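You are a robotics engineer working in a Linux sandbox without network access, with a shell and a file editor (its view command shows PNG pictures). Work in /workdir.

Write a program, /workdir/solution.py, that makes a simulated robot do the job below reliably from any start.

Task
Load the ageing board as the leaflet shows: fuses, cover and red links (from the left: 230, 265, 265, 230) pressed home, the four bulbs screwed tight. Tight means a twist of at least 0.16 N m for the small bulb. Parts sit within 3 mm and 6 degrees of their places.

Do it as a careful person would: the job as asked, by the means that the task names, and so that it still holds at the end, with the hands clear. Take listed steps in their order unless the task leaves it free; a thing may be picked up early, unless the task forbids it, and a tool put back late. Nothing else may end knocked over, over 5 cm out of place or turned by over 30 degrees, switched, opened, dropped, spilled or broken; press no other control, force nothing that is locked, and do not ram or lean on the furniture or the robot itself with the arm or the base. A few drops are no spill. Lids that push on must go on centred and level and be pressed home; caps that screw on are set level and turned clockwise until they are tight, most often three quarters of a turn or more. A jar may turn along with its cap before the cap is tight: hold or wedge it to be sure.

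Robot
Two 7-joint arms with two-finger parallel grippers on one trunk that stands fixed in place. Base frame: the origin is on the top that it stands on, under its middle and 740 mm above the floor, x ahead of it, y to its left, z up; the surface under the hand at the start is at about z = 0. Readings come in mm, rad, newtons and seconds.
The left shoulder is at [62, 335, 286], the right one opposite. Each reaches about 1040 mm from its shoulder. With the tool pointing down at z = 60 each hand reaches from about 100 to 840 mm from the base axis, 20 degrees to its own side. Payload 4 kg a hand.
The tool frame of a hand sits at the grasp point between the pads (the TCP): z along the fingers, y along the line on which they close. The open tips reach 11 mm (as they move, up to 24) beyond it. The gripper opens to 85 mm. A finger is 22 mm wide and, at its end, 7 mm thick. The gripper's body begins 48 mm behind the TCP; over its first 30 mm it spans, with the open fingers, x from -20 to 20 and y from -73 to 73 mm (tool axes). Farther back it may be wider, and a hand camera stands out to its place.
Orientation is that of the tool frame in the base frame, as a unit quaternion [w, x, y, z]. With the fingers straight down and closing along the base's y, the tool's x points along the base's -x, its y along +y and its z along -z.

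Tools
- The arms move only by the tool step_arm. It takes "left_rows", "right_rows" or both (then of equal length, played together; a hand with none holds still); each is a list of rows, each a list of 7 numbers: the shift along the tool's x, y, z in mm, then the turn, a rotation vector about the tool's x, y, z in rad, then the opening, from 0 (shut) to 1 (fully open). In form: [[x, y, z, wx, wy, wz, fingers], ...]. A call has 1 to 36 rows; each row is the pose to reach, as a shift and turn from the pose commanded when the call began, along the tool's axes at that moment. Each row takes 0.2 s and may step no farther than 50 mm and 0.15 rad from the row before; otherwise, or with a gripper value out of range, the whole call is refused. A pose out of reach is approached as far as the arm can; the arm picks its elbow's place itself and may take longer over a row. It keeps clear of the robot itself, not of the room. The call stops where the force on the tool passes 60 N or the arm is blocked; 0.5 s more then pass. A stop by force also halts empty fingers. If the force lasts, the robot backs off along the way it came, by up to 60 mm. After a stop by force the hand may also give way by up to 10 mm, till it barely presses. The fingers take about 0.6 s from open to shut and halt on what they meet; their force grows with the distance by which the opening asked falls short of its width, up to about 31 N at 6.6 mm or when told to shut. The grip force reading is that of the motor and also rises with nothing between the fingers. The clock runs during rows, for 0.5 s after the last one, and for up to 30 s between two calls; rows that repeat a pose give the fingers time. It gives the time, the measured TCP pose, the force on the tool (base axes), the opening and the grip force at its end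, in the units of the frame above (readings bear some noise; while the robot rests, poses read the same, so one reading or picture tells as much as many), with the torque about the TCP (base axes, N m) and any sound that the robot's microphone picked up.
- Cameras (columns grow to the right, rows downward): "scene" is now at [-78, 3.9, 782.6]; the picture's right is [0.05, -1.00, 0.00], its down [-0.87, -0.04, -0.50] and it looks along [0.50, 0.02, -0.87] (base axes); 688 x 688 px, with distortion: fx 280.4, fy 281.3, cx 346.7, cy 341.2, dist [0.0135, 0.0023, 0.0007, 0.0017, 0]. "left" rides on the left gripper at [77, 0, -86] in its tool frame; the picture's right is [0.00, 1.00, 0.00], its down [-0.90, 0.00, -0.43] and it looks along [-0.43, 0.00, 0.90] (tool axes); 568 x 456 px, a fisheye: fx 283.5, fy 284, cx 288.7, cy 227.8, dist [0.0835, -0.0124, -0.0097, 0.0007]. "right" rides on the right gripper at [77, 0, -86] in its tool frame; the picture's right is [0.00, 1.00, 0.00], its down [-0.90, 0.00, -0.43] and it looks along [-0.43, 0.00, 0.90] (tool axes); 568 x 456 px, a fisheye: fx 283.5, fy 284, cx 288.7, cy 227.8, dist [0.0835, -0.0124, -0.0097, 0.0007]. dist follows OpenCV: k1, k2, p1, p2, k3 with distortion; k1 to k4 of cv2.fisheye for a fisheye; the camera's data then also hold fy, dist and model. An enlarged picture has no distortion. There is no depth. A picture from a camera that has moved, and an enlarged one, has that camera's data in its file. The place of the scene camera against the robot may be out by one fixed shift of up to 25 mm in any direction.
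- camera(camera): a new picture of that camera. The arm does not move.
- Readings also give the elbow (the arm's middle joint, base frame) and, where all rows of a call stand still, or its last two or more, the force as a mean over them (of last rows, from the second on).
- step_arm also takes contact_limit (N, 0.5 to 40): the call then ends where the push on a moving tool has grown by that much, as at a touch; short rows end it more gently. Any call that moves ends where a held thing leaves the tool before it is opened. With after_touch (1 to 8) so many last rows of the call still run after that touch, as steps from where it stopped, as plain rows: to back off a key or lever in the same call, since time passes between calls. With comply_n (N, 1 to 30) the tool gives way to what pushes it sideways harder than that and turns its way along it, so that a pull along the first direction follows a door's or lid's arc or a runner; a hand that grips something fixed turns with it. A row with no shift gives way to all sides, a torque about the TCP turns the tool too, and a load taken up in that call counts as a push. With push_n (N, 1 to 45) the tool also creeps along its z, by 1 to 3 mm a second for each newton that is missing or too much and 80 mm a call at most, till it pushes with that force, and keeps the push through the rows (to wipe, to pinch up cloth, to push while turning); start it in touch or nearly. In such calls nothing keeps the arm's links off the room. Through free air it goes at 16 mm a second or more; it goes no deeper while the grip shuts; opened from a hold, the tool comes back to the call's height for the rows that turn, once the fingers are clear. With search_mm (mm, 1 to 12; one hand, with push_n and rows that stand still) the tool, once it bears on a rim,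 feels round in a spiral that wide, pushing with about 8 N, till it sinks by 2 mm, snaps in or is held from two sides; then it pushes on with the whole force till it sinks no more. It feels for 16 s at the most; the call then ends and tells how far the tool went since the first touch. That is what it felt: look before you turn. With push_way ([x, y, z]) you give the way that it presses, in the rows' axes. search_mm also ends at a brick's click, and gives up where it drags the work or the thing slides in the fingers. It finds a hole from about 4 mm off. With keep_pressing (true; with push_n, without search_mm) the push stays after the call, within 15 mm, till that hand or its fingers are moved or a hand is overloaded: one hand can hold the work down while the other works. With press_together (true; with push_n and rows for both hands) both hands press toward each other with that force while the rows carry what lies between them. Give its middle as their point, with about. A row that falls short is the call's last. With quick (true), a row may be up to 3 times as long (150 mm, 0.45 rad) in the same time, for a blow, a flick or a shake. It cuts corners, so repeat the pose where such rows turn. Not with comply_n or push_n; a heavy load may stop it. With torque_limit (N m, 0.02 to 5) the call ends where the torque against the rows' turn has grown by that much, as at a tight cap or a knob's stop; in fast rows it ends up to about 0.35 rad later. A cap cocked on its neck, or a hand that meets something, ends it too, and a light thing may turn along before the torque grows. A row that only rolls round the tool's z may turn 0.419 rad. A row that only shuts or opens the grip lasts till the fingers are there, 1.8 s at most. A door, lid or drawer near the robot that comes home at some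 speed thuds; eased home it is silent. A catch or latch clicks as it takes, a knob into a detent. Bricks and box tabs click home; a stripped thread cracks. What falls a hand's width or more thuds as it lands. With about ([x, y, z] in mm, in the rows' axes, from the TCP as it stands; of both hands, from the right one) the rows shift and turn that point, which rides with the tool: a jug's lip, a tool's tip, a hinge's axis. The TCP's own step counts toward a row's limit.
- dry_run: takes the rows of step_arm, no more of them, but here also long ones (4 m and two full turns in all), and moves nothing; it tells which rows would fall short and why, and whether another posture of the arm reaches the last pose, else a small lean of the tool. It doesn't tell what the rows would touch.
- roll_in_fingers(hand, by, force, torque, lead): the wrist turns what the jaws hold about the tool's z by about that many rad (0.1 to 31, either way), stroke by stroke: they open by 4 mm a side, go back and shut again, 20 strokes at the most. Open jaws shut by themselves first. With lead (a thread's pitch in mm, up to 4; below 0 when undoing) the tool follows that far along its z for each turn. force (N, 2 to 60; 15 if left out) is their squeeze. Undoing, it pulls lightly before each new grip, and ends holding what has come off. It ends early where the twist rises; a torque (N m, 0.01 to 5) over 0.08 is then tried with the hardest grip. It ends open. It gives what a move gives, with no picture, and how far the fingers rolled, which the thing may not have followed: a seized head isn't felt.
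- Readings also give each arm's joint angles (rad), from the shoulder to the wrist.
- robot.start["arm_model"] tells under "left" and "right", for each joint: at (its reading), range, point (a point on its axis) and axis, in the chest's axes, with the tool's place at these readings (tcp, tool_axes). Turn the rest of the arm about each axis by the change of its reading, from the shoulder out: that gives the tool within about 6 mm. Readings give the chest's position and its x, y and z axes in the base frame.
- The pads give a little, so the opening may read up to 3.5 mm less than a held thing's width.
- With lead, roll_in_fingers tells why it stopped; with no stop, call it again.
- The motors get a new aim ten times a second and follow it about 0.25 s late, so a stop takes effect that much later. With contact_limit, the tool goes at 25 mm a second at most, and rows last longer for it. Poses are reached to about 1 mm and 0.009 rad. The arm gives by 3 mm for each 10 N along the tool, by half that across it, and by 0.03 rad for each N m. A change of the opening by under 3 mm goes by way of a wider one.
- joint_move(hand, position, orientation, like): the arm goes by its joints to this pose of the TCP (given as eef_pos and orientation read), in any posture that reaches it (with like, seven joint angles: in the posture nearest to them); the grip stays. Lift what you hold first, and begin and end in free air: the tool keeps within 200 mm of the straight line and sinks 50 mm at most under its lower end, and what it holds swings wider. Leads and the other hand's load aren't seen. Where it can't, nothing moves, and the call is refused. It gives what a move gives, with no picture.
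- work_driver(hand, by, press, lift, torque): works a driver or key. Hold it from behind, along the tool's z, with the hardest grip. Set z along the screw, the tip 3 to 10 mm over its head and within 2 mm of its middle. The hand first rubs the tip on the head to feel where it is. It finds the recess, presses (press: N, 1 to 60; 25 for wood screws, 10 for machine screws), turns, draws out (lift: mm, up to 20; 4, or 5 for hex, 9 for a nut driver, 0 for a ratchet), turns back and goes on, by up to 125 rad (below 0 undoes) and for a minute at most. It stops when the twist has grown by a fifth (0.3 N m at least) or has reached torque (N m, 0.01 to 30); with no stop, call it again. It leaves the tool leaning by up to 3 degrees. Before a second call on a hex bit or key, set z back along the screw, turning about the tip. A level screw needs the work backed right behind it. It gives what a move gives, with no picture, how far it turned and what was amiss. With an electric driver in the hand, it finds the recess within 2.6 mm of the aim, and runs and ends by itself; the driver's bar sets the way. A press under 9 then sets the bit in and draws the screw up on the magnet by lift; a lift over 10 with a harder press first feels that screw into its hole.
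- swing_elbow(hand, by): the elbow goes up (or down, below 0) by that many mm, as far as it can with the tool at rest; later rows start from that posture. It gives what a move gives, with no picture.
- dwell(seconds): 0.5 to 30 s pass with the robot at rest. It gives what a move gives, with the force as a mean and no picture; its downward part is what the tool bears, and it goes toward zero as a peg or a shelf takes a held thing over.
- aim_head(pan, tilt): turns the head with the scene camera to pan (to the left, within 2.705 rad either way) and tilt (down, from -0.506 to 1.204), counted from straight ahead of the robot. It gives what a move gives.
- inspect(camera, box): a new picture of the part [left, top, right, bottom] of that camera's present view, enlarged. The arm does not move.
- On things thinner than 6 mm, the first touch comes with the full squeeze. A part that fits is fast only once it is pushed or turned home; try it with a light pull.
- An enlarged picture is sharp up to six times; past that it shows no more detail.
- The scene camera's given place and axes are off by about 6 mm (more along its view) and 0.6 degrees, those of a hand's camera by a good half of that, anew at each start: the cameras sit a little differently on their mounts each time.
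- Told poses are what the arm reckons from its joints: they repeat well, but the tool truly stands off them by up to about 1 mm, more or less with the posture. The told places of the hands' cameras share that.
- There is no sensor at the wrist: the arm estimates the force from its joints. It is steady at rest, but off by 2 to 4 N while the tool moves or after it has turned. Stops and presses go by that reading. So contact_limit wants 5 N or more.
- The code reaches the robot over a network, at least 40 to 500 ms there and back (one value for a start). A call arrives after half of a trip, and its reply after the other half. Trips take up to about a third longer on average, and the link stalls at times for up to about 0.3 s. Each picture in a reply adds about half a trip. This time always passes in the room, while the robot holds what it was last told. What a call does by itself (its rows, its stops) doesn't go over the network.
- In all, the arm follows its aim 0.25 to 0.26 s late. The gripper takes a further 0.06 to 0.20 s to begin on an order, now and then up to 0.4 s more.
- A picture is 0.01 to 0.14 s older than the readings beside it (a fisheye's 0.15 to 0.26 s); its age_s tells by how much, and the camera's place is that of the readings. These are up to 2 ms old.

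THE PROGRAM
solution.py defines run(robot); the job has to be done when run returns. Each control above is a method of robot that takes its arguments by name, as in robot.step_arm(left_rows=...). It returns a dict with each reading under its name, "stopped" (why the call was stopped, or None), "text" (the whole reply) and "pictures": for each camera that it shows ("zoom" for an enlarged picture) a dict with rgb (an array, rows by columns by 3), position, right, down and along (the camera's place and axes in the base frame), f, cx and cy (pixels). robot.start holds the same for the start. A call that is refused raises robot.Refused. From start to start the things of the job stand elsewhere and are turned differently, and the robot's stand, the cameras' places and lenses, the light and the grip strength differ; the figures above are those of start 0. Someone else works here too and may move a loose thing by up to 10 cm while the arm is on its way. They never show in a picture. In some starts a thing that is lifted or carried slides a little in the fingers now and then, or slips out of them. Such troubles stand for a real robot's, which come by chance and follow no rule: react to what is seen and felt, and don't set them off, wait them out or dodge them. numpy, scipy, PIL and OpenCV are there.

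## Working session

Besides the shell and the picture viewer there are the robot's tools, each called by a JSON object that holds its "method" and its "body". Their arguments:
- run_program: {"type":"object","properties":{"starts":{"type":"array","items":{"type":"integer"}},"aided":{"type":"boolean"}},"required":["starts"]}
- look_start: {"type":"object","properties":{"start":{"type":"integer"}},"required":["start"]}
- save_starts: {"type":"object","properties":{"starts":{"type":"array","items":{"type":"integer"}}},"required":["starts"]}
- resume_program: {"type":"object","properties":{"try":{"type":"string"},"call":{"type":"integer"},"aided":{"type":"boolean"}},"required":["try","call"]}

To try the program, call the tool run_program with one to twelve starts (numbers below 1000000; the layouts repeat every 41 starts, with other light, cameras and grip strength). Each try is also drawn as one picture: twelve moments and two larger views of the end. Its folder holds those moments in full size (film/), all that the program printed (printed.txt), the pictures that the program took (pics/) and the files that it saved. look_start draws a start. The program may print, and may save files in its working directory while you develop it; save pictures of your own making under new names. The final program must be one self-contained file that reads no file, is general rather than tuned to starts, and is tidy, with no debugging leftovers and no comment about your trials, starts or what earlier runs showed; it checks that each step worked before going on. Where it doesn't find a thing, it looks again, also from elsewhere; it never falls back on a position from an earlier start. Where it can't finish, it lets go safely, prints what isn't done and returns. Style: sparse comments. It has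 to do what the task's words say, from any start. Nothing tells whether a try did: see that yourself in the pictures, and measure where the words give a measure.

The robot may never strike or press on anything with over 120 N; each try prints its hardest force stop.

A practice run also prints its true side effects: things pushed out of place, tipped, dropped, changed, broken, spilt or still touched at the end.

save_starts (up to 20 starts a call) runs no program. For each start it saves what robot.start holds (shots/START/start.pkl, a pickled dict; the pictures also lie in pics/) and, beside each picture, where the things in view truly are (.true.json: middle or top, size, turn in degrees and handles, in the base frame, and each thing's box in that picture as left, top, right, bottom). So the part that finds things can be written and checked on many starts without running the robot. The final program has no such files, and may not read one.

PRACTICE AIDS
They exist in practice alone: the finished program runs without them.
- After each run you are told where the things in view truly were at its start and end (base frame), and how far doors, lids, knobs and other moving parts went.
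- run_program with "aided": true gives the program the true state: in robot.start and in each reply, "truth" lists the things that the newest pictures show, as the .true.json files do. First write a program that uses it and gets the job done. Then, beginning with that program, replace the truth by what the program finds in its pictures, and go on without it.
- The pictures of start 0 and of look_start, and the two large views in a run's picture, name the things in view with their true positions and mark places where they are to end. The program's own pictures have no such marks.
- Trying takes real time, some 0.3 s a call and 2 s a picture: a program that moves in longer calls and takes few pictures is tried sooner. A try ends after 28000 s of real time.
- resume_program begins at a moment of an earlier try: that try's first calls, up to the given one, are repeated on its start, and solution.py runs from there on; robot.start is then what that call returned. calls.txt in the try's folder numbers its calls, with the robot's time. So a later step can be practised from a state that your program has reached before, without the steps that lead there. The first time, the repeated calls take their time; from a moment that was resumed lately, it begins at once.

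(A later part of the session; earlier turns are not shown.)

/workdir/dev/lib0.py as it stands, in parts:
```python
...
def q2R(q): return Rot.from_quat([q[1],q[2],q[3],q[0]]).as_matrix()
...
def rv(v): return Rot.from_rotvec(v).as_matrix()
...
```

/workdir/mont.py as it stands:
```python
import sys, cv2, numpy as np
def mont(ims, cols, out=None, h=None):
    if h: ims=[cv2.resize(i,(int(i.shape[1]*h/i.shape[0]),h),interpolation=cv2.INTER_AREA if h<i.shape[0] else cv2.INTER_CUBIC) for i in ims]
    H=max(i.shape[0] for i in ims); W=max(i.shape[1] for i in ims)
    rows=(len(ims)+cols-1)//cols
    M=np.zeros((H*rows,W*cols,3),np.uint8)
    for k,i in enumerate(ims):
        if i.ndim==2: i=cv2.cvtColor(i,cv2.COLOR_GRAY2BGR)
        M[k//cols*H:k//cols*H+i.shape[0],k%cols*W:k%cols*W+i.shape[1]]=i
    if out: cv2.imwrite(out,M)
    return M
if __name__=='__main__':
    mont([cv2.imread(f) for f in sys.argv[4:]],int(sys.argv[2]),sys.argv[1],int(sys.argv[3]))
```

```bash
cd /workdir/runs; ls; cat $(ls -d *start2 | tail -1)/printed.txt | cut -c1-250
```

```text
004_start2
005_start2
1 left err [0.2 0.  0. ] [-0.006 -0.002 -0.   ] p [400.2 420.  300. ] F [0.9, 0.4, -1.1] gap 85.3 0.0
2 right err [ 0.2  0.1 -0.7] [ 0.002  0.002 -0.002] p [3.586e+02 1.000e-01 3.463e+02] F [0.8, 0.1, 0.9] gap 85.3 0.2
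4 right err [-0.4 -0.2 -0. ] [ 0.002  0.002 -0.002] p [358.  -70.2 177. ] F [1.2, 0.2, -0.3] gap 85.3 0.2
6 right err [-0.8  0.3 -0.5] [ 0.002  0.002 -0.002] p [357.6  70.3 176.5] F [0.4, -0.2, -1.4] gap 85.3 0.2
8 right err [ 0.3  0.3 -0.1] [-0.002 -0.005 -0.003] p [295.6  79.5 210.8] F [1.5, 0.0, 2.0] gap 85.3 0.1
10 right err [-0.3 -0.1 -0.6] [-0.     0.006  0.003] p [289.7  68.3 246.4] F [-0.2, 0.2, 2.2] gap 85.3 0.0
12 right err [-0.3  0.2  0.1] [ 0.006  0.    -0.001] p [289.7 -89.1 210.3] F [0.8, -0.1, 3.6] gap 85.3 0.1
STOP None {'right hand out of reach, approached as far as the arm can': 'row 5 (row 5: joint 6, 7 at its end (1 is at the shoulder); short by 2.0 mm and 0.087 rad)'}
14 right err [  2.3 -10.3  -5.3] [ 0.077  0.056 -0.618] p [285.6 -77.9 215. ] F [-0.3, 0.5, 4.1] gap 85.3 0.0
STOP None {'right hand out of reach, approached as far as the arm can': 'row 1 (row 1: joint 6, 7 at its end (1 is at the shoulder); short by 19.0 mm and 0.14 rad)'}
16 right err [   1.5 -136.9   -5.2] [ 0.066  0.066 -0.967] p [284.3 -76.9 215.1] F [0.3, -0.4, 4.4] gap 85.3 0.1
18 right err [-0.3 -0.4  0.1] [ 0.004 -0.007 -0.001] p [ 281.1 -100.4  220.4] F [1.5, -1.7, 2.2] gap 85.3 0.1
20 right err [-0.2  0.1 -0. ] [ 0.007 -0.002 -0.002] p [ 294.9 -105.   200.3] F [2.2, -1.4, 2.6] gap 85.3 0.0
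22 right err [-0.1  0.1 -0.3] [ 0.006 -0.002  0.004] p [ 358.3 -269.9  146.7] F [0.1, -0.2, 0.7] gap 85.3 0.1
24 right err [-0.1 -0.1 -1.1] [ 0.003 -0.001  0.004] p [ 289.9 -279.4  161.8] F [1.2, -1.0, 2.7] gap 85.3 0.1
STOP None {'right hand out of reach, approached as far as the arm can': 'row 3 (row 3: joint 6, 7 at its end (1 is at the shoulder); short by 1.0 mm and 0.157 rad)'}
26 right err [ 2.1 -6.8 -0.6] [ 0.062  0.057 -1.332] p [ 288.  -276.8  162.5] F [0.4, 0.2, 3.8] gap 85.3 0.0
28 right err [-0.3  0.6  0.3] [-0.004 -0.004  0.   ] p [ 329.7 -201.   107.3] F [-1.8, 1.4, 2.9] gap 85.3 0.1
30 right err [-0.1  0.2  0.4] [ 0.001 -0.001  0.004] p [ 289.9 -215.5  159.3] F [1.4, -0.7, 2.2] gap 85.3 0.1
STOP stopped in row 5 (right hand): the arm was blocked (upper arm on something outside); the commanded pose is now the measured one {'the right upper arm leant on something, up to 64 N': '', 'hardest press of base, trunk or arm so far': '63 N', 'sto
32 right err [ 82.  -19.9  18.9] [ 0.005 -0.006 -0.817] p [ 237.4 -210.5  164.8] F [2.2, -0.8, 4.3] gap 85.3 0.0
STOP stopped in row 2 (right hand): the arm was blocked; the commanded pose is now the measured one {'right hand out of reach, approached as far as the arm can': 'row 1 (row 1: joint 6, 7 at its end (1 is at the shoulder); short by 7.0 mm and 0.017 r
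34 right err [-167.8  -68.7    4.2] [ 0.069  0.03  -0.272] p [ 256.7 -206.   165.7] F [0.0, 0.9, 3.6] gap 85.3 0.1
STOP None {'the right upper arm leant on something, up to 16 N': '', 'hardest press of base, trunk or arm so far': '63 N', 'stops so far': 2}
36 right err [ 0.7 -0.8 -0.6] [ 0.006  0.004 -0.006] p [ 400.7 -400.8  299.4] F [1.2, 1.6, 1.5] gap 85.3 0.0
STOP None {'hardest press of base, trunk or arm so far': '63 N', 'stops so far': 2}
37 left err [ 0.1 -1.2 -0.4] [ 0.006 -0.002  0.002] p [358.5  -1.2 346.6] F [1.4, 0.9, -2.2] gap 85.3 0.0
STOP None {'hardest press of base, trunk or arm so far': '63 N', 'stops so far': 2}
39 left err [ 0.2 -0.6  0.1] [ 0.003  0.003 -0.006] p [290.2   1.  177.1] F [0.3, 0.3, -0.1] gap 85.3 0.1
STOP None {'left hand out of reach, approached as far as the arm can': 'row 5 (row 5: joint 6, 7 at its end (1 is at the shoulder); short by 3.0 mm and 0.052 rad)', 'hardest press of base, trunk or arm so far': '63 N', 'stops so far': 2}
41 left err [  3.  -38.6 -25.5] [ 0.162 -0.139  0.803] p [286.   30.2 194.8] F [1.2, 1.2, -0.9] gap 85.3 0.0
STOP None {'left hand out of reach, approached as far as the arm can': 'row 1 (row 1: joint 6, 7 at its end (1 is at the shoulder); short by 29.0 mm and 0.122 rad)', 'hardest press of base, trunk or arm so far': '63 N', 'stops so far': 2}
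43 left err [ -13.9 -218.6  -15.5] [ 0.212 -0.216  0.798] p [284.6  32.9 194.8] F [-0.7, 0.6, -1.9] gap 85.3 0.1
STOP None {'hardest press of base, trunk or arm so far': '63 N', 'stops so far': 2}
45 left err [0.2 0.5 0.2] [-0.001  0.002 -0.004] p [290.2 182.1 197.2] F [0.2, 0.1, -2.0] gap 85.3 0.0
STOP None {'left hand out of reach, approached as far as the arm can': 'row 3 (row 3: joint 6, 7 at its end (1 is at the shoulder); short by 8.0 mm and 0.052 rad)', 'hardest press of base, trunk or arm so far': '63 N', 'stops so far': 2}
47 left err [-117.6 -149.1   19.8] [ 0.617 -0.516  0.997] p [324.2 223.2 191.7] F [0.3, -0.2, -1.3] gap 85.3 0.2
STOP None {'left hand out of reach, approached as far as the arm can': 'row 1 (row 1: joint 6, 7 at its end (1 is at the shoulder); short by 21.0 mm and 0.105 rad)', 'hardest press of base, trunk or arm so far': '63 N', 'stops so far': 2}
49 left err [ 116.5 -173.5   41.3] [-0.044  0.226  1.092] p [321.1 224.6 191.3] F [0.7, 0.8, -0.9] gap 85.3 0.1
STOP None {'left hand out of reach, approached as far as the arm can': 'row 1 (row 1: joint 6, 7 at its end (1 is at the shoulder); short by 40.0 mm and 0.07 rad)', 'hardest press of base, trunk or arm so far': '63 N', 'stops so far': 2}
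51 left err [-138.1 -143.4  -64.7] [-0.17   0.141 -0.288] p [322.9 227.2 192.3] F [0.3, 1.0, -1.2] gap 85.3 0.0
STOP None {'left hand out of reach, approached as far as the arm can': 'row 1 (row 1: joint 6, 7 at its end (1 is at the shoulder); short by 39.0 mm and 0.07 rad)', 'hardest press of base, trunk or arm so far': '63 N', 'stops so far': 2}
53 left err [-138.6 -346.5  -32.7] [ 0.692  0.006 -0.319] p [322.4 230.1 192.1] F [-0.9, 1.4, -1.2] gap 85.3 0.1
STOP None {'left hand out of reach, approached as far as the arm can': 'row 1 (row 1: joint 6, 7 at its end (1 is at the shoulder); short by 32.0 mm and 0.087 rad)', 'hardest press of base, trunk or arm so far': '63 N', 'stops so far': 2}
55 left err [  -8.4 -236.9   49.1] [ 0.662  0.007 -0.301] p [321.6 240.1 190.3] F [-0.4, 1.2, -1.1] gap 85.3 0.1
STOP None {'left hand out of reach, approached as far as the arm can': 'row 1 (row 1: joint 6, 7 at its end (1 is at the shoulder); short by 41.0 mm and 0.105 rad)', 'hardest press of base, trunk or arm so far': '63 N', 'stops so far': 2}
57 left err [-139.  -198.8   41.8] [ 0.392 -0.115  0.481] p [321.7 239.9 190.5] F [-0.2, 0.9, -0.7] gap 85.3 0.0
STOP None {'left hand out of reach, approached as far as the arm can': 'row 1 (row 1: joint 6, 7 at its end (1 is at the shoulder); short by 43.0 mm and 0.087 rad)', 'hardest press of base, trunk or arm so far': '63 N', 'stops so far': 2}
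59 left err [-278.1 -198.3   56.2] [ 0.392 -0.115  0.481] p [321.6 240.4 189.9] F [-0.7, 0.7, -1.2] gap 85.3 0.1
```

```bash
cd /workdir/runs/005_start2 && python3 -c "
import pickle,numpy as np,sys
sys.path.insert(0,'/workdir/dev')
from lib0 import *
np.set_printoptions(suppress=True,precision=3,linewidth=200)
L=pickle.load(open('out.pkl','rb'))
for i,e in enumerate(L):
    if e['name']=='inspect':
        h=e['args']['camera']; z=e['r']['pictures']['zoom']; st=e['st']
        p=np.array(st[h+'_eef_pos']); R=q2R(st[h+'_orientation'])
        C=np.array([z['right'],z['down'],z['along']]).T
        if i<48: print(i+1,h[0],st[h+'_joint angles'],np.round(st[h+'_elbow']),np.round(R.T@(z['position']-p),1),(R.T@C)[:,2],round(e['dt'],1),round(L[i-1]['dt'],1))
"; ls film; python3 /workdir/mont.py /workdir/v/a.png 2 600 film/06* film/07*
```

```text
3 r [0.208, 0.557, -1.058, 1.253, 0.389, 1.625, 1.953] [ 275. -294.  646.] [ 78.5  -0.4 -85.7] [-0.431  0.     0.902] 1.4 1.1
5 r [0.012, 0.621, -1.005, 1.78, 0.489, 1.108, 1.957] [ 301. -335.  631.] [ 77.9  -0.2 -85.4] [-0.431 -0.     0.902] 1.0 1.4
7 r [0.398, 0.787, -0.906, 1.431, 0.532, 1.248, 1.799] [ 335. -223.  586.] [ 78.   -0.5 -85.5] [-0.431 -0.     0.902] 1.0 1.0
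9 r [0.264, 0.634, -1.227, 1.813, 0.84, 0.981, 2.395] [ 298. -276.  629.] [ 77.8   1.2 -85.9] [-0.431  0.001  0.902] 1.4 1.7
11 r [0.435, 0.81, -1.286, 1.421, 0.754, 1.567, 3.018] [ 336. -212.  581.] [ 77.3   1.2 -85.7] [-0.431 -0.001  0.903] 1.1 1.3
13 r [-0.471, 1.14, -2.035, 2.238, 1.091, 1.222, 2.8] [ 392. -515.  467.] [ 76.7   1.2 -85.9] [-0.427  0.     0.904] 1.2 1.0
15 r [0.056, 1.609, -2.496, 2.04, 1.147, 2.049, 3.068] [ 481. -323.  274.] [ 76.    1.3 -85.5] [-0.428  0.001  0.904] 2.0 1.4
17 r [0.059, 1.606, -2.492, 2.044, 1.147, 2.046, 3.061] [ 481. -322.  275.] [ 76.4   1.3 -85.3] [-0.431  0.     0.902] 1.1 0.6
19 r [-0.026, 0.773, -1.833, 2.189, 1.065, 1.499, 0.932] [ 349. -351.  591.] [ 78.1   0.  -86. ] [-0.429  0.     0.903] 1.9 2.3
21 r [0.031, 0.726, -1.531, 2.014, 0.904, 1.44, 0.445] [ 335. -333.  605.] [ 77.8  -1.  -85.9] [-0.431 -0.     0.902] 1.1 1.6
23 r [-0.658, 1.248, -1.857, 2.086, 1.054, 1.649, 1.644] [ 366. -584.  425.] [ 78.1   0.1 -85.1] [-0.429 -0.004  0.903] 1.4 1.4
25 r [-0.803, 1.693, -2.491, 2.368, 0.977, 1.84, 2.997] [ 339. -642.  238.] [ 77.3   1.3 -85.7] [-0.429 -0.001  0.903] 1.0 1.9
27 r [-0.606, 1.791, -2.646, 2.313, 0.909, 2.051, 3.061] [ 388. -578.  197.] [ 77.1   1.2 -85.8] [-0.43   0.002  0.903] 1.4 1.1
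29 r [-0.281, 1.367, -1.854, 2.201, 1.203, 1.768, 2.742] [ 451. -457.  377.] [ 77.2   1.1 -85.5] [-0.43   0.     0.903] 1.0 1.1
31 r [-0.815, 1.703, -2.351, 2.424, 1.101, 1.566, 3.014] [ 335. -645.  234.] [ 77.1   1.2 -85.6] [-0.429  0.002  0.903] 1.1 1.4
33 r [-0.463, 1.861, -2.679, 2.396, 0.89, 1.89, 3.028] [ 414. -526.  169.] [ 77.    1.2 -85.2] [-0.431  0.003  0.902] 1.2 1.4
35 r [-0.405, 1.885, -2.7, 2.339, 0.927, 1.97, 3.06] [ 422. -504.  159.] [ 76.8   1.3 -85.2] [-0.429 -0.     0.903] 1.1 1.1
38 l [0.213, 0.565, -1.068, 1.248, 0.401, 1.634, 1.943] [277. 292. 644.] [ 76.5   1.1 -87.3] [-0.43  -0.003  0.903] 1.0 2.1
40 l [0.244, 0.846, -1.344, 1.749, 0.84, 1.379, 2.923] [364. 265. 569.] [ 77.3   0.5 -86.8] [-0.432  0.     0.902] 1.3 1.9
42 l [0.232, 1.457, -2.169, 1.85, 1.199, 2.047, 3.063] [470. 249. 339.] [ 76.5   0.1 -87.4] [-0.428 -0.     0.904] 1.0 1.0
44 l [0.229, 1.454, -2.169, 1.857, 1.192, 2.046, 3.056] [470. 250. 340.] [ 77.2   0.2 -87.3] [-0.43  -0.001  0.903] 1.0 0.6
46 l [-0.206, 1.194, -2.046, 2.119, 0.949, 1.826, 2.653] [438. 424. 446.] [ 77.    0.7 -86.8] [-0.431 -0.001  0.902] 1.3 1.2
48 l [-0.351, 1.504, -2.293, 2.056, 0.979, 2.049, 3.065] [448. 489. 319.] [ 76.7   0.3 -87.3] [-0.427  0.001  0.904] 1.1 1.0
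00_0s.png
01_5s.png
02_13s.png
03_26s.png
04_31s.png
05_37s.png
06_42s.png
07_51s.png
08_58s.png
09_69s.png
10_75s.png
11_75s.png
```

View /workdir/v/a.png

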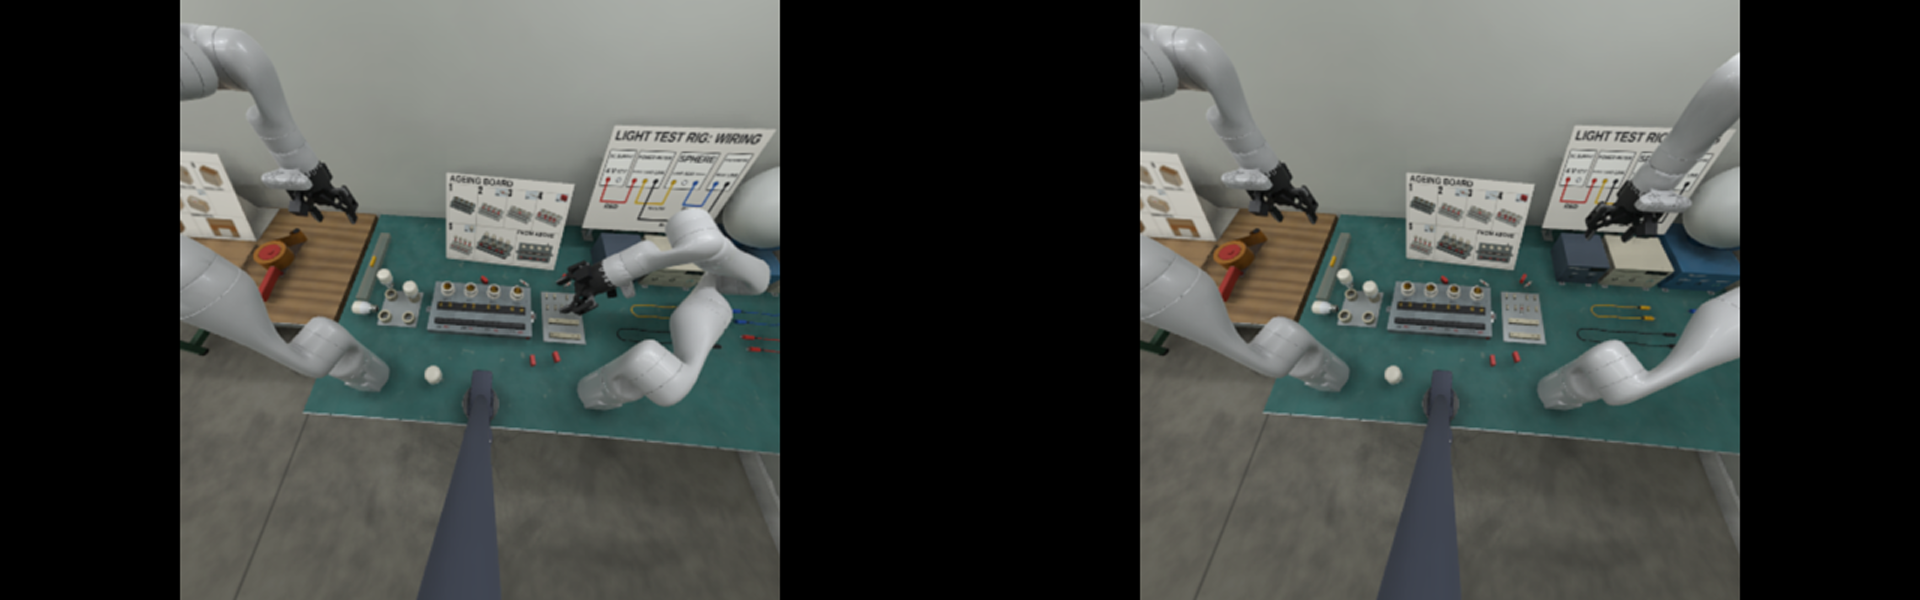

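```bash
cd /workdir/runs/005_start2/pics && python3 /workdir/mont.py /workdir/v/a.png 3 568 013_zoom.png 019_zoom.png 023_zoom.png 025_zoom.png 031_zoom.png 046_zoom.png
```

```text
[ WARN:0@0.026] global loadsave.cpp:275 findDecoder imread_('019_zoom.png'): can't open/read file: check file path/integrity
[ WARN:0@0.053] global loadsave.cpp:275 findDecoder imread_('031_zoom.png'): can't open/read file: check file path/integrity
Traceback (most recent call last):
  File "/workdir/mont.py", line 13, in <module>
    mont([cv2.imread(f) for f in sys.argv[4:]],int(sys.argv[2]),sys.argv[1],int(sys.argv[3]))
    ~~~~^^^^^^^^^^^^^^^^^^^^^^^^^^^^^^^^^^^^^^^^^^^^^^^^^^^^^^^^^^^^^^^^^^^^^^^^^^^^^^^^^^^^^
  File "/workdir/mont.py", line 3, in mont
    if h: ims=[cv2.resize(i,(int(i.shape[1]*h/i.shape[0]),h),interpolation=cv2.INTER_AREA if h<i.shape[0] else cv2.INTER_CUBIC) for i in ims]
                                 ^^^^^^^
AttributeError: 'NoneType' object has no attribute 'shape'
```

View /workdir/v/a.png

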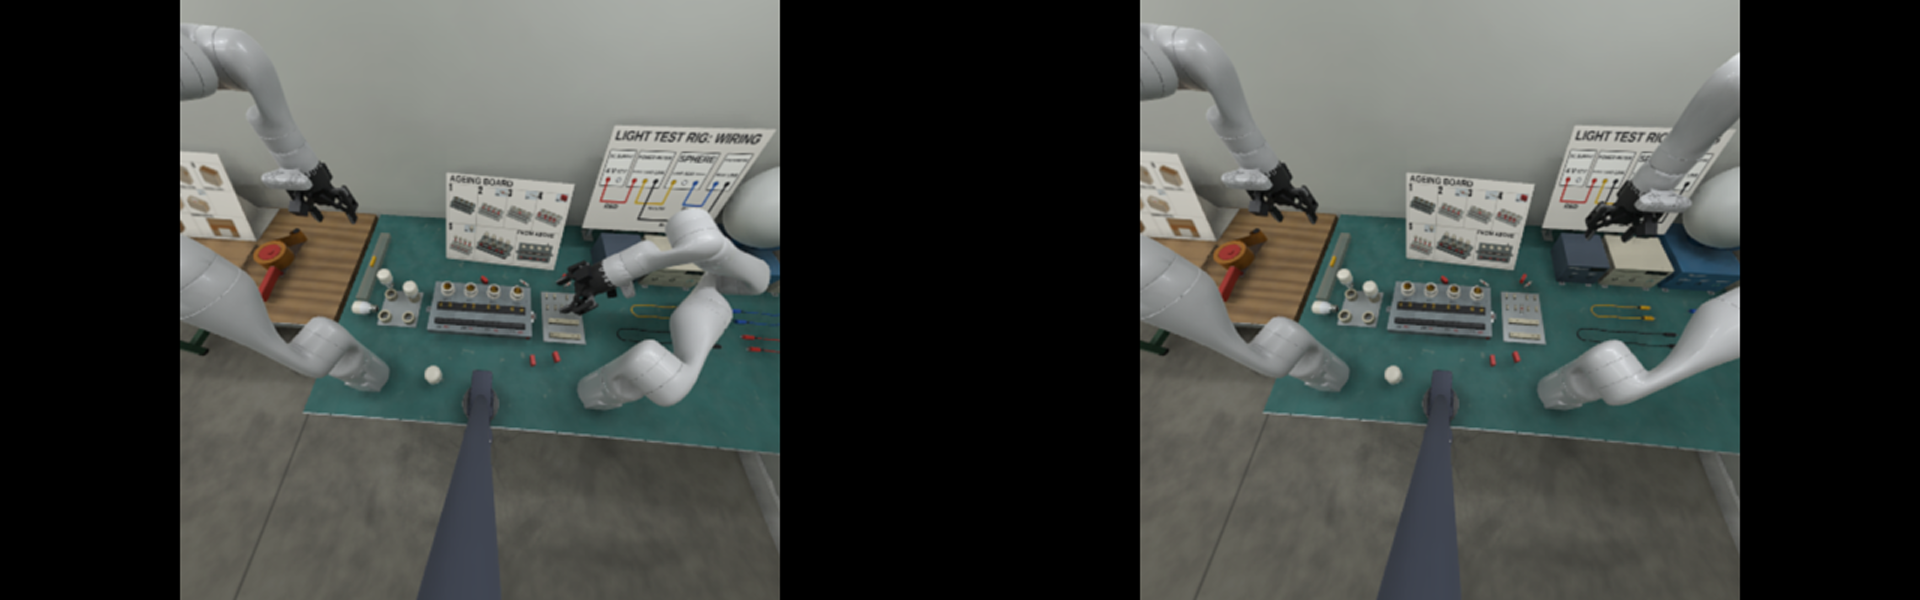

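```bash
cd /workdir && cat > show.py <<'E'
import sys,pickle,glob,cv2
from mont import mont
def load(run): return pickle.load(open(sorted(glob.glob(f'/workdir/runs/{int(run):03d}_*'))[0]+'/out.pkl','rb'))
def pic(L,n): return list(L[n-1]['r']['pictures'].values())[0]
if __name__=='__main__':
    L=load(sys.argv[1]); ims=[]
    for n in sys.argv[4:]:
        im=pic(L,int(n))['rgb'][:,:,::-1].copy(); cv2.putText(im,n,(5,20),0,.7,(0,255,255),2); ims.append(im)
    mont(ims,int(sys.argv[2]),'/workdir/v/a.png',int(sys.argv[3]))
E
ls runs/005_start2/pics | wc -l; python3 show.py 5 3 568 13 19 23 25 31 46
```

```text
64
```

View /workdir/v/a.png

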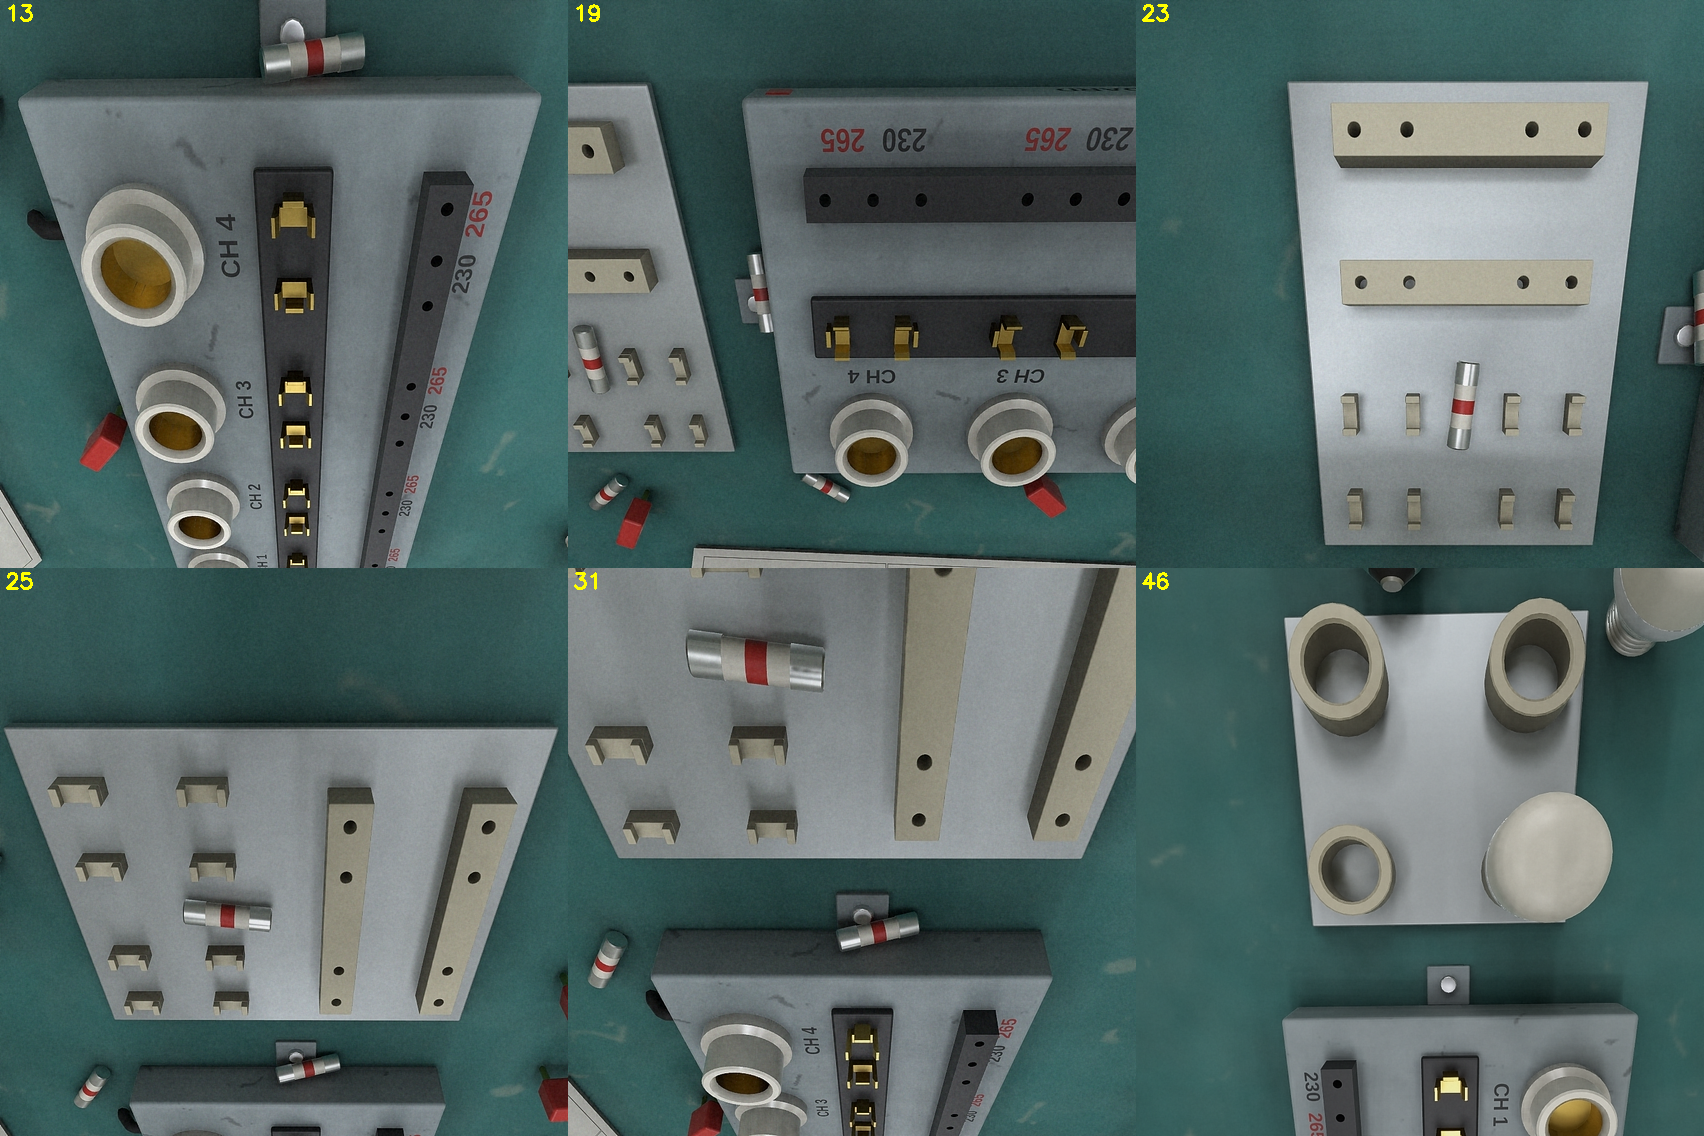

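```bash
cd /workdir && cat > dev/geo0.py <<'E'
import sys; sys.path[:0]=['/workdir','/workdir/dev']
from lib0 import *
from show import load,pic
from mont import mont
import cv2
from scipy.optimize import least_squares
from scipy.ndimage import map_coordinates
np.set_printoptions(suppress=True,precision=2,linewidth=200)
a=np.arctan2(.43,.9028)
MOUNT=np.array([[0,1,0],[-np.cos(a),0,-np.sin(a)],[-np.sin(a),0,np.cos(a)]]).T
class V:
    def __init__(s,L,n):
        e=L[n-1]; z=pic(L,n); s.n=n; s.h=h=e['args']['camera']; s.z=z; s.rgb=z['rgb']
        C=np.array([z['right'],z['down'],z['along']]).T; u,_,v=np.linalg.svd(C); s.C0=u@v
        s.Rt=s.C0@MOUNT.T; s.pt=np.array(e['st'][h+'_eef_pos']) if h!='scene' else None; s.set(np.zeros(8)); s.st=e['st']
    def set(s,x,told=False):
        s.C=s.C0@rv(x[3:6]/1000); s.c=(s.pt+s.Rt@(np.array([77,0,-86.])+x[:3])) if not told and s.pt is not None else s.z['position']+s.Rt@x[:3]; s.f=s.z['f']*(1+x[6]/1000); s.cc=np.array([s.z['cx'],s.z['cy']])+x[7]
    def proj(s,P):
        q=(np.asarray(P,float)-s.c)@s.C; return q[...,:2]/q[...,2:]*s.f+s.cc
    def ray(s,uv):
        d=np.append((np.array(uv,float)-s.cc)/s.f,1)@s.C.T; return d/np.linalg.norm(d)
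    def onz(s,uv,z):
        d=s.ray(uv); return s.c+d*(z-s.c[2])/d[2]
def tri(obs):
    A=0;b=0
    for v,uv in obs:
        d=v.ray(uv); M=np.eye(3)-np.outer(d,d); A=A+M; b=b+M@v.c
    return np.linalg.solve(A,b)
def hole(v,P,win=5):
    g=np.arange(-win,win+.01,.2); X,Y=np.meshgrid(g,g,indexing='ij'); P=np.array(P,float)
    G=v.rgb.astype(float).mean(2)
    for it in range(3):
        uv=v.proj(np.stack([X+P[0],Y+P[1],0*X+P[2]],-1))
        if uv.min()<1 or uv.max()>566: return None
        I=map_coordinates(G,[uv[...,1],uv[...,0]],order=1); m=np.median(I)
        w=np.clip((m*.75-I)/(m*.25),0,1)*(np.hypot(X,Y)<(win if it==0 else 3.3))
        if w.sum()<50: return None
        P=P+[(w*X).sum()/w.sum(),(w*Y).sum()/w.sum(),0]
    d=np.sqrt(w.sum()*.04/np.pi)*2
    return (v.proj(P),d) if 3.5<d<5.5 else None
E
cat > dev/m1.py <<'E'
from geo0 import *
L=load(5); W={n:V(L,n) for n in range(3,37,2)}
for a,b in [((447,209),(257,200)),((436,261),(305,200)),((427,306),(353,200)),((411,386),(459,200))]: print(tri([(W[13],a),(W[19],b)]))
P0=tri([(W[13],(436,261)),(W[19],(305,200))])
def holes(p): 
    c,s=np.cos(p[3]/1000),np.sin(p[3]/1000)
    t=np.array([(k-1.5)*p[4]+j*p[5] for k in range(4) for j in(-1,0,1)])
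    return np.stack([p[0]-s*t,p[1]+c*t,0*t+p[2]],1)
p=np.array([P0[0],P0[1]+120,P0[2],0,80,19.]);x=np.zeros(8)
for told in (0,0,1):
    obs=[(v,i,hole(v,P)) for v in W.values() for i,P in enumerate(holes(p))]; obs=[o for o in obs if o[2] is not None]
    def res(y):
        for v in W.values(): v.set(y[6:],told)
        H=holes(y[:6]); return np.concatenate([v.proj(H[i])-o[0] for v,i,o in obs]+[y[13:]*10])
    r=least_squares(res,np.r_[p,x],loss='soft_l1',f_scale=.5); p,x=r.x[:6],r.x[6:]
    print(told,len(obs),p,x,np.median(abs(r.fun)),np.median([o[2][1] for o in obs]))
    e=r.fun[:-1].reshape(-1,2)
    print(' '.join(f"{v.n}:{np.mean(e[[o[0] is v for o in obs]],0)}" for v in W.values() if any(o[0] is v for o in obs)))
E
cd dev; python3 m1.py
```

```text
[ 232.17 -118.73   37.66]
[232.17 -98.91  37.57]
[232.05 -79.19  37.83]
[231.79 -35.89  38.14]
0 78 [236.96  19.8   47.26  -0.52  80.14  19.03] [-3.53 -2.32  0.61 -5.37 -8.21  0.13 -0.95 -0.  ] 0.16878402834703365 4.799787398136745
3:[-0.15 -0.05] 5:[-0.15 -0.09] 7:[-0.2   0.15] 9:[0.06 0.15] 11:[ 0.09 -0.34] 13:[-0.77  0.51] 15:[0.46 0.24] 17:[ 0.07 -0.04] 19:[ 0.51 -0.  ] 21:[ 0.06 -0.27] 31:[-0.31 -0.19] 33:[ 0.04 -0.5 ] 35:[ 0.07 -0.27]
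0 97 [236.9   19.81  47.14  -0.41  80.14  19.03] [-3.57 -2.35  0.6  -4.91 -7.95 -0.04 -0.78 -0.  ] 0.16973489388578855 4.631919200125318
3:[-0.1   0.03] 5:[-0.13 -0.01] 7:[-0.19  0.15] 9:[0.16 0.18] 11:[ 0.04 -0.31] 13:[-0.74  0.56] 15:[0.46 0.33] 17:[0.08 0.05] 19:[ 0.51 -0.07] 21:[ 0.03 -0.35] 31:[-0.26 -0.1 ] 33:[ 0.06 -0.48] 35:[ 0.09 -0.28]
1 97 [235.58  19.51  46.37   0.05  80.03  19.  ] [-2.48 -2.61  1.31 -8.02 -7.16  0.34 -0.51  0.  ] 0.1300250187069878 4.633757762856462
3:[-0.13 -0.04] 5:[ 0.03 -0.18] 7:[0.34 0.18] 9:[-0.23 -0.13] 11:[0.37 0.04] 13:[-0.24  0.12] 15:[0.23 0.03] 17:[ 0.09 -0.1 ] 19:[ 0.01 -0.09] 21:[-0.17  0.05] 31:[-0.36  0.04] 33:[-0.28 -0.12] 35:[0.02 0.17]
```

```bash
cd /workdir/dev && cat >> geo0.py <<'E'
def seg(a,b,n=20,m=.08): t=np.linspace(m,1-m,n)[:,None]; a=np.array(a,float); b=np.array(b,float); return a+t*(b-a), np.tile((b-a)/np.linalg.norm(b-a),(n,1))
def circ(c,r,n=40): t=np.linspace(0,2*np.pi,n,endpoint=False); return np.array(c)+r*np.stack([np.cos(t),np.sin(t),0*t],1), np.stack([-np.sin(t),np.cos(t),0*t],1)
def cat(l): return np.concatenate([a for a,b in l]),np.concatenate([b for a,b in l])
def rect(x0,x1,y0,y1,z,n=20): return cat([seg((x0,y0,z),(x1,y0,z),n),seg((x1,y0,z),(x1,y1,z),n),seg((x1,y1,z),(x0,y1,z),n),seg((x0,y1,z),(x0,y0,z),n)])
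def efit(views,model,p,reach=(5,3,2,2),far=True):
    p=np.array(p,float)
    for w in reach:
        P,T=model(p); ob=[]
        for v in views:
            uv=v.proj(P); t=v.proj(P+T*.1)-uv; t/=np.linalg.norm(t,axis=1)[:,None]; n=np.stack([-t[:,1],t[:,0]],1)
            ok=(uv.min(1)>8)&(uv.max(1)<560)
            if far is not None: ok&=(np.sum(np.cross(T,[0,0,1])*(P-v.c),1)>0)==far
            s=np.arange(-w-1,w+1.01,.25); q=uv[:,None]+s[None,:,None]*n[:,None]
            G=cv2.GaussianBlur(v.rgb.astype(np.float32),(0,0),.7)
            I=np.stack([map_coordinates(G[...,k],[q[...,1],q[...,0]],order=1) for k in range(3)],-1)
            g=np.linalg.norm(I[:,6:-2]-I[:,2:-6],axis=2); k=g.argmax(1); ok&=(g.max(1)>6)&(k>0)&(k<g.shape[1]-1)
            ob.append((v,ok,(uv+s[4:-4][k][:,None]*n)[ok],n[ok]))
        r=least_squares(lambda p:np.concatenate([((v.proj(model(p)[0][ok])-u)*n).sum(1) for v,ok,u,n in ob]),p,loss='cauchy',f_scale=.5); p=r.x
    return p,len(r.fun),round(float(np.median(abs(r.fun))),2)
E
cat > m2.py <<'E'
from geo0 import *
L=load(5); W={n:V(L,n) for n in range(3,37,2)}
for v in W.values(): v.set(np.array([-2.48,-2.61,1.31,-8.02,-7.16,0.34,-0.51,0]),1)
vs=list(W.values())
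def T(*o): return tri([(W[n],(u,v)) for n,u,v in o])
print('board top corners',T((13,541,97),(31,1051-568,975-568)),T((13,19,103),(31,651-568,978-568)))
print('strip',T((13,254,170),(19,815-568,356)),T((13,333,170),(19,811-568,299)))
print('bar',T((13,428,184),(19,806-568,222)),T((13,474,184),(19,804-568,178)))
print('sock',T((13,135,272),(19,871-568,453)))
print('tray',T((23,1288-1136,82),(25,557,728-568)),T((23,1592-1136,544),(25,115,1019-568)))
print('tbar holes',T((23,1354-1136,129),(25,488,827-568)),T((23,1584-1136,129),(25,439,1002-568)),T((23,1361-1136,282),(25,350,827-568)),T((23,1409-1136,282),(25,346,877-568)),T((23,1523-1136,282),(25,339,970-568)))
print('tbar corner',T((23,1331-1136,103),(25,517,803-568)),T((23,1333-1136,156),(25,470,803-568)))
print('cable',T((13,31,217),(31,651-568,1000-568)))
print('tab',T((31,836-568,894-568),(23,1660-1136,363)),T((31,889-568,894-568),(23,1664-1136,307)),T((31,862-568,916-568),(23,1685-1136,335)))
E
python3 m2.py
```

```text
board top corners [ 205.57 -148.74   27.98] [ 390.39 -148.78   30.09]
strip [ 308.   -129.48   35.45] [ 278.45 -129.31   36.19]
bar [ 243.76 -127.59   45.32] [ 227.81 -127.4    46.8 ]
sock [ 356.42 -100.48   54.29]
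tray [ 204.12 -328.08    5.11] [ 392.46 -193.67    5.39]
tbar holes [ 223.54 -302.12   20.46] [ 223.6  -219.78   20.87] [ 273.35 -302.15   20.48] [ 273.38 -283.24   20.45] [ 273.33 -238.35   20.19]
tbar corner [ 215.63 -309.96   19.81] [ 231.92 -310.21   20.47]
cable [ 412.76 -103.5     6.18]
tab [ 305.05 -171.02    0.11] [ 281.61 -175.04    4.96] [ 293.18 -165.57    8.12]
```

```bash
cd /workdir/dev && cat > m3.py <<'E'
from geo0 import *
L=load(5); W={n:V(L,n) for n in range(3,37,2)}
for v in W.values(): v.set(np.array([-2.48,-2.61,1.31,-8.02,-7.16,0.34,-0.51,0]),1)
vs=list(W.values())
R=lambda p:rect(*p,n=40)
print('board',efit(vs,R,[205,391,-150,190,30]))
print('strip',efit(vs,R,[278.4,308.4,-129.5,168.5,36]))
print('bar',efit(vs,R,[227.6,243.6,-127.5,166.5,46.3]))
print('tray',efit(vs,R,[204,392.5,-328,-193.6,5.4]))
print('tbar',efit(vs,R,[215.5,231.6,-310,-212,20.4]))
print('tab',efit(vs,R,[282,304,-175,-150,3]))
S=lambda p:cat([circ((p[0],p[1]+(k-1.5)*80,p[2]),p[3]) for k in range(4)])
print('sock outer',efit(vs,S,[356,19.5,56,19.5]))
print('sock inner',efit(vs,S,[356,19.5,56,14.5],far=False))
print('sock base',efit(vs,S,[356,19.5,31,23],far=False))
def ortho(v,x0,x1,y0,y1,z,s):
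    X,Y=np.meshgrid(np.arange(x1,x0,-s),np.arange(y1,y0,-s),indexing='ij'); uv=v.proj(np.stack([X,Y,0*X+z],-1)).astype(np.float32)
    im=cv2.remap(v.rgb[:,:,::-1],uv[...,0],uv[...,1],cv2.INTER_CUBIC)
    for x in range(int(np.ceil(x0/5))*5,int(x1),5): 
        r=int((x1-x)/s); cv2.line(im,(0,r),(8,r),(0,255,255)); cv2.putText(im,str(x),(10,r+4),0,.4,(0,255,255))
    for y in range(int(np.ceil(y0/5))*5,int(y1),5): 
        r=int((y1-y)/s); cv2.line(im,(r,0),(r,8),(0,255,255)); cv2.putText(im,str(y),(r-14,20),0,.35,(0,255,255))
    return im
def crop(v,P,h=50,k=6):
    u=v.proj(P).astype(int); im=cv2.resize(v.rgb[u[1]-h:u[1]+h,u[0]-h:u[0]+h,::-1],None,fx=k,fy=k,interpolation=cv2.INTER_CUBIC); print(v.n,u-h); return im
mont([crop(W[n],(293.4,-100.5,42),70,4) for n in (5,13,19)],3,'/workdir/v/a.png')
E
python3 m3.py
```

```text
board (array([ 205.85,  391.44, -150.35,  189.38,   30.  ]), 884, 0.25)
strip (array([ 278.3 ,  308.83, -129.87,  168.94,   35.08]), 956, 0.25)
bar (array([ 227.48,  243.75, -127.61,  166.84,   46.09]), 615, 0.24)
tray (array([ 204.1 ,  393.11, -328.23, -193.11,    5.35]), 807, 0.26)
tbar (array([ 215.75,  231.5 , -309.82, -211.51,   20.8 ]), 531, 0.25)
tab (array([ 281.69,  305.32, -172.43, -150.45,    1.93]), 990, 0.25)
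sock outer (array([355.65,  19.44,  60.35,  20.  ]), 631, 0.25)
sock inner (array([355.63,  19.45,  61.39,  15.88]), 578, 0.25)
sock base (array([355.61,  19.65,  30.18,  23.23]), 488, 0.6)
5 [164 266]
13 [223 187]
19 [233 264]
```

View /workdir/v/a.png

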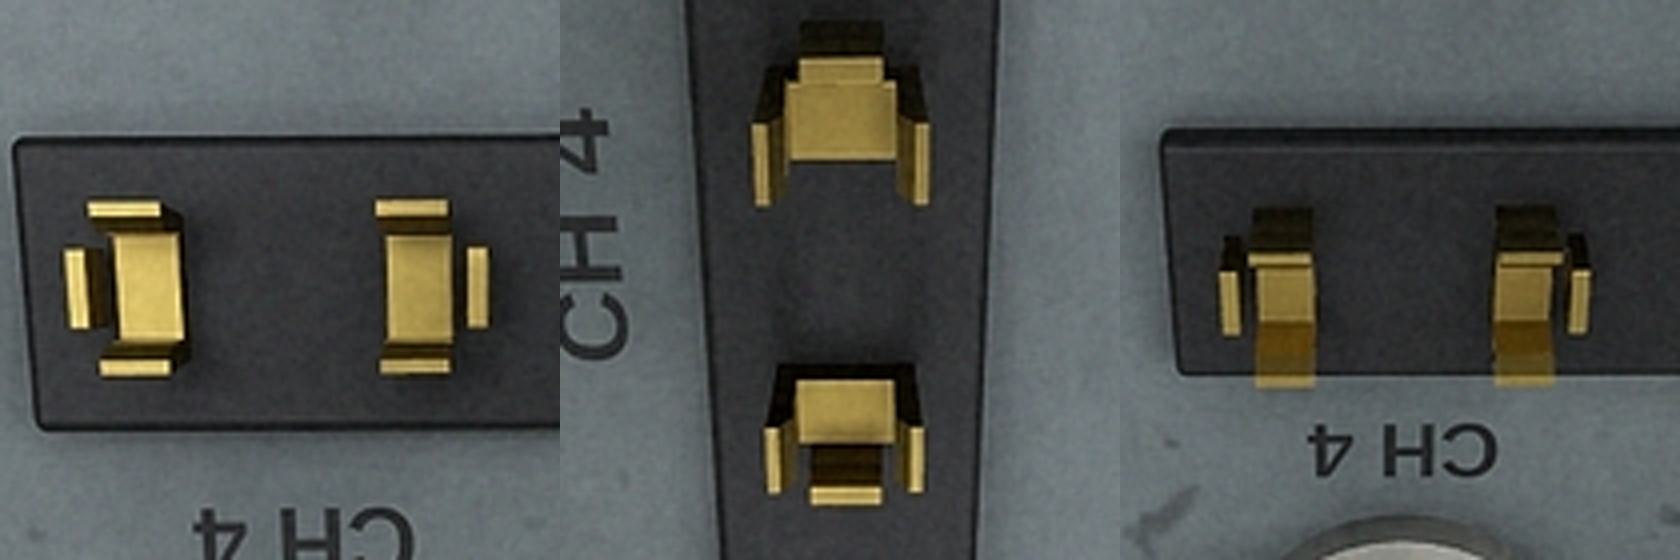

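```bash
cd /workdir/dev && cat > m4.py <<'E'
from geo0 import *
L=load(5); W={n:V(L,n) for n in range(3,37,2)}
for v in W.values(): v.set(np.array([-2.48,-2.61,1.31,-8.02,-7.16,0.34,-0.51,0]),1)
O=np.array([293.58,19.51,0])
def T(a,b): return tri([(W[5],np.array([164,266])+(np.array(a)+.5)/4-.5),(W[13],np.array([223,187])+(np.array(b)-[560,0]+.5)/4-.5)])-O-[0,-120,0]
print('wall',T((89,202),(929,122)),T((160,202),(929,204)),T((160,215),(914,204)),T((101,374),(752,122)),T((170,360),(769,205)))
print('floor',T((113,233),(896,82)),T((178,233),(895,159)),T((183,340),(790,159)))
print('stop',T((64,249),(882,58)),T((85,249),(882,81)),T((90,327),(799,81)))
print('wall2',T((376,200),(923,427)),T((447,200),(923,492)),'stop2',T((468,248),(881,486)),T((489,248),(881,503)))
def crop(v,P,h=50,k=6):
    u=v.proj(P).astype(int); u=np.clip(u,h,568-h); im=cv2.resize(v.rgb[u[1]-h:u[1]+h,u[0]-h:u[0]+h,::-1],None,fx=k,fy=k,interpolation=cv2.INTER_CUBIC); print(v.n,u-h); return im
mont([crop(W[n],(325,-225,12),70,4) for n in (23,31,29)],3,'/workdir/v/a.png')
E
python3 m4.py
```

```text
wall [ -8.32 -18.08  50.65] [ -8.38 -10.9   50.68] [ -7.05 -10.96  50.81] [  8.24 -18.18  50.64] [  6.91 -10.91  50.68]
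floor [ -5.44 -17.94  40.34] [ -5.4  -11.03  40.27] [  5.21 -11.17  40.46]
stop [ -3.93 -21.97  46.23] [ -3.93 -19.89  45.78] [  3.82 -19.97  45.87]
wall2 [-8.34 10.93 50.81] [-8.4  18.08 50.75] stop2 [-3.9  19.96 45.88] [-3.9  22.14 45.49]
23 [336 341]
31 [131 150]
29 [247 380]
```

View /workdir/v/a.png

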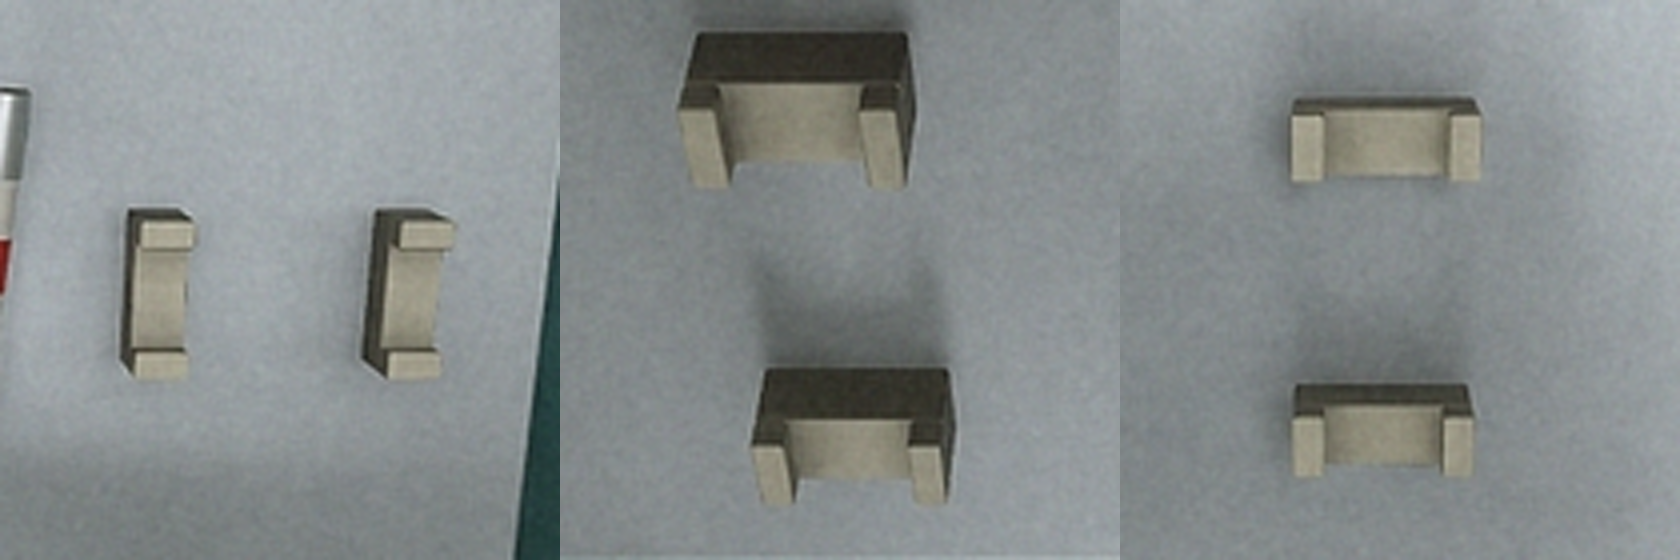

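```bash
cd /workdir/dev && cat > m5.py <<'E'
from geo0 import *
L=load(5); W={n:V(L,n) for n in range(3,37,2)}
for v in W.values(): v.set(np.array([-2.48,-2.61,1.31,-8.02,-7.16,0.34,-0.51,0]),1)
O=np.array([293.58,19.51,0])
def T(a,b,c): return tri([(W[23],np.array([336,341])+(np.array(a)+.5)/4-.5),(W[31],np.array([131,150])+(np.array(b)-[560,0]+.5)/4-.5),(W[29],np.array([247,380])+(np.array(c)-[1120,0]+.5)/4-.5)])-O
print(T((140,222),(897,109),(1481,115)),T((194,222),(906,187),(1481,180)),T((194,247),(872,187),(1450,180)),T((135,379),(679,109),(1292,115)))
print(T((400,222),(942,445),(1473,417)),T((453,222),(947,502),(1473,476)),T((439,379),(764,502),(1295,476)))
print('floor',T((185,249),(868,163),(1448,174)))
for uv in [(1341,397),(1356,437),(1406,397),(1419,437),(1347,494),(1360,529),(1408,494),(1421,529),(1502,494),(1514,529),(1562,494),(1574,529)]: print(W[23].onz((uv[0]-1136,uv[1]),17.5)-O,end=' ')
E
python3 m5.py
```

```text
[  24.28 -261.16   16.97] [  24.24 -255.43   17.24] [  26.99 -255.3    16.94] [  41.29 -261.02   16.85]
[  24.27 -233.08   16.79] [  24.3  -227.39   16.91] [  41.32 -227.2    16.7 ]
floor [  27.34 -255.75   14.66]
[  24.42 -332.95   17.5 ] [  41.78 -327.42   17.5 ] [  24.43 -304.94   17.5 ] [  41.78 -299.52   17.5 ] [  68.29 -333.01   17.5 ] [  85.69 -327.9    17.5 ] [  68.27 -304.86   17.5 ] [  85.66 -299.01   17.5 ] [  68.24 -261.53   17.5 ] [  85.61 -255.03   17.5 ] [  68.22 -233.92   17.5 ] [  85.58 -226.69   17.5 ] 
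```

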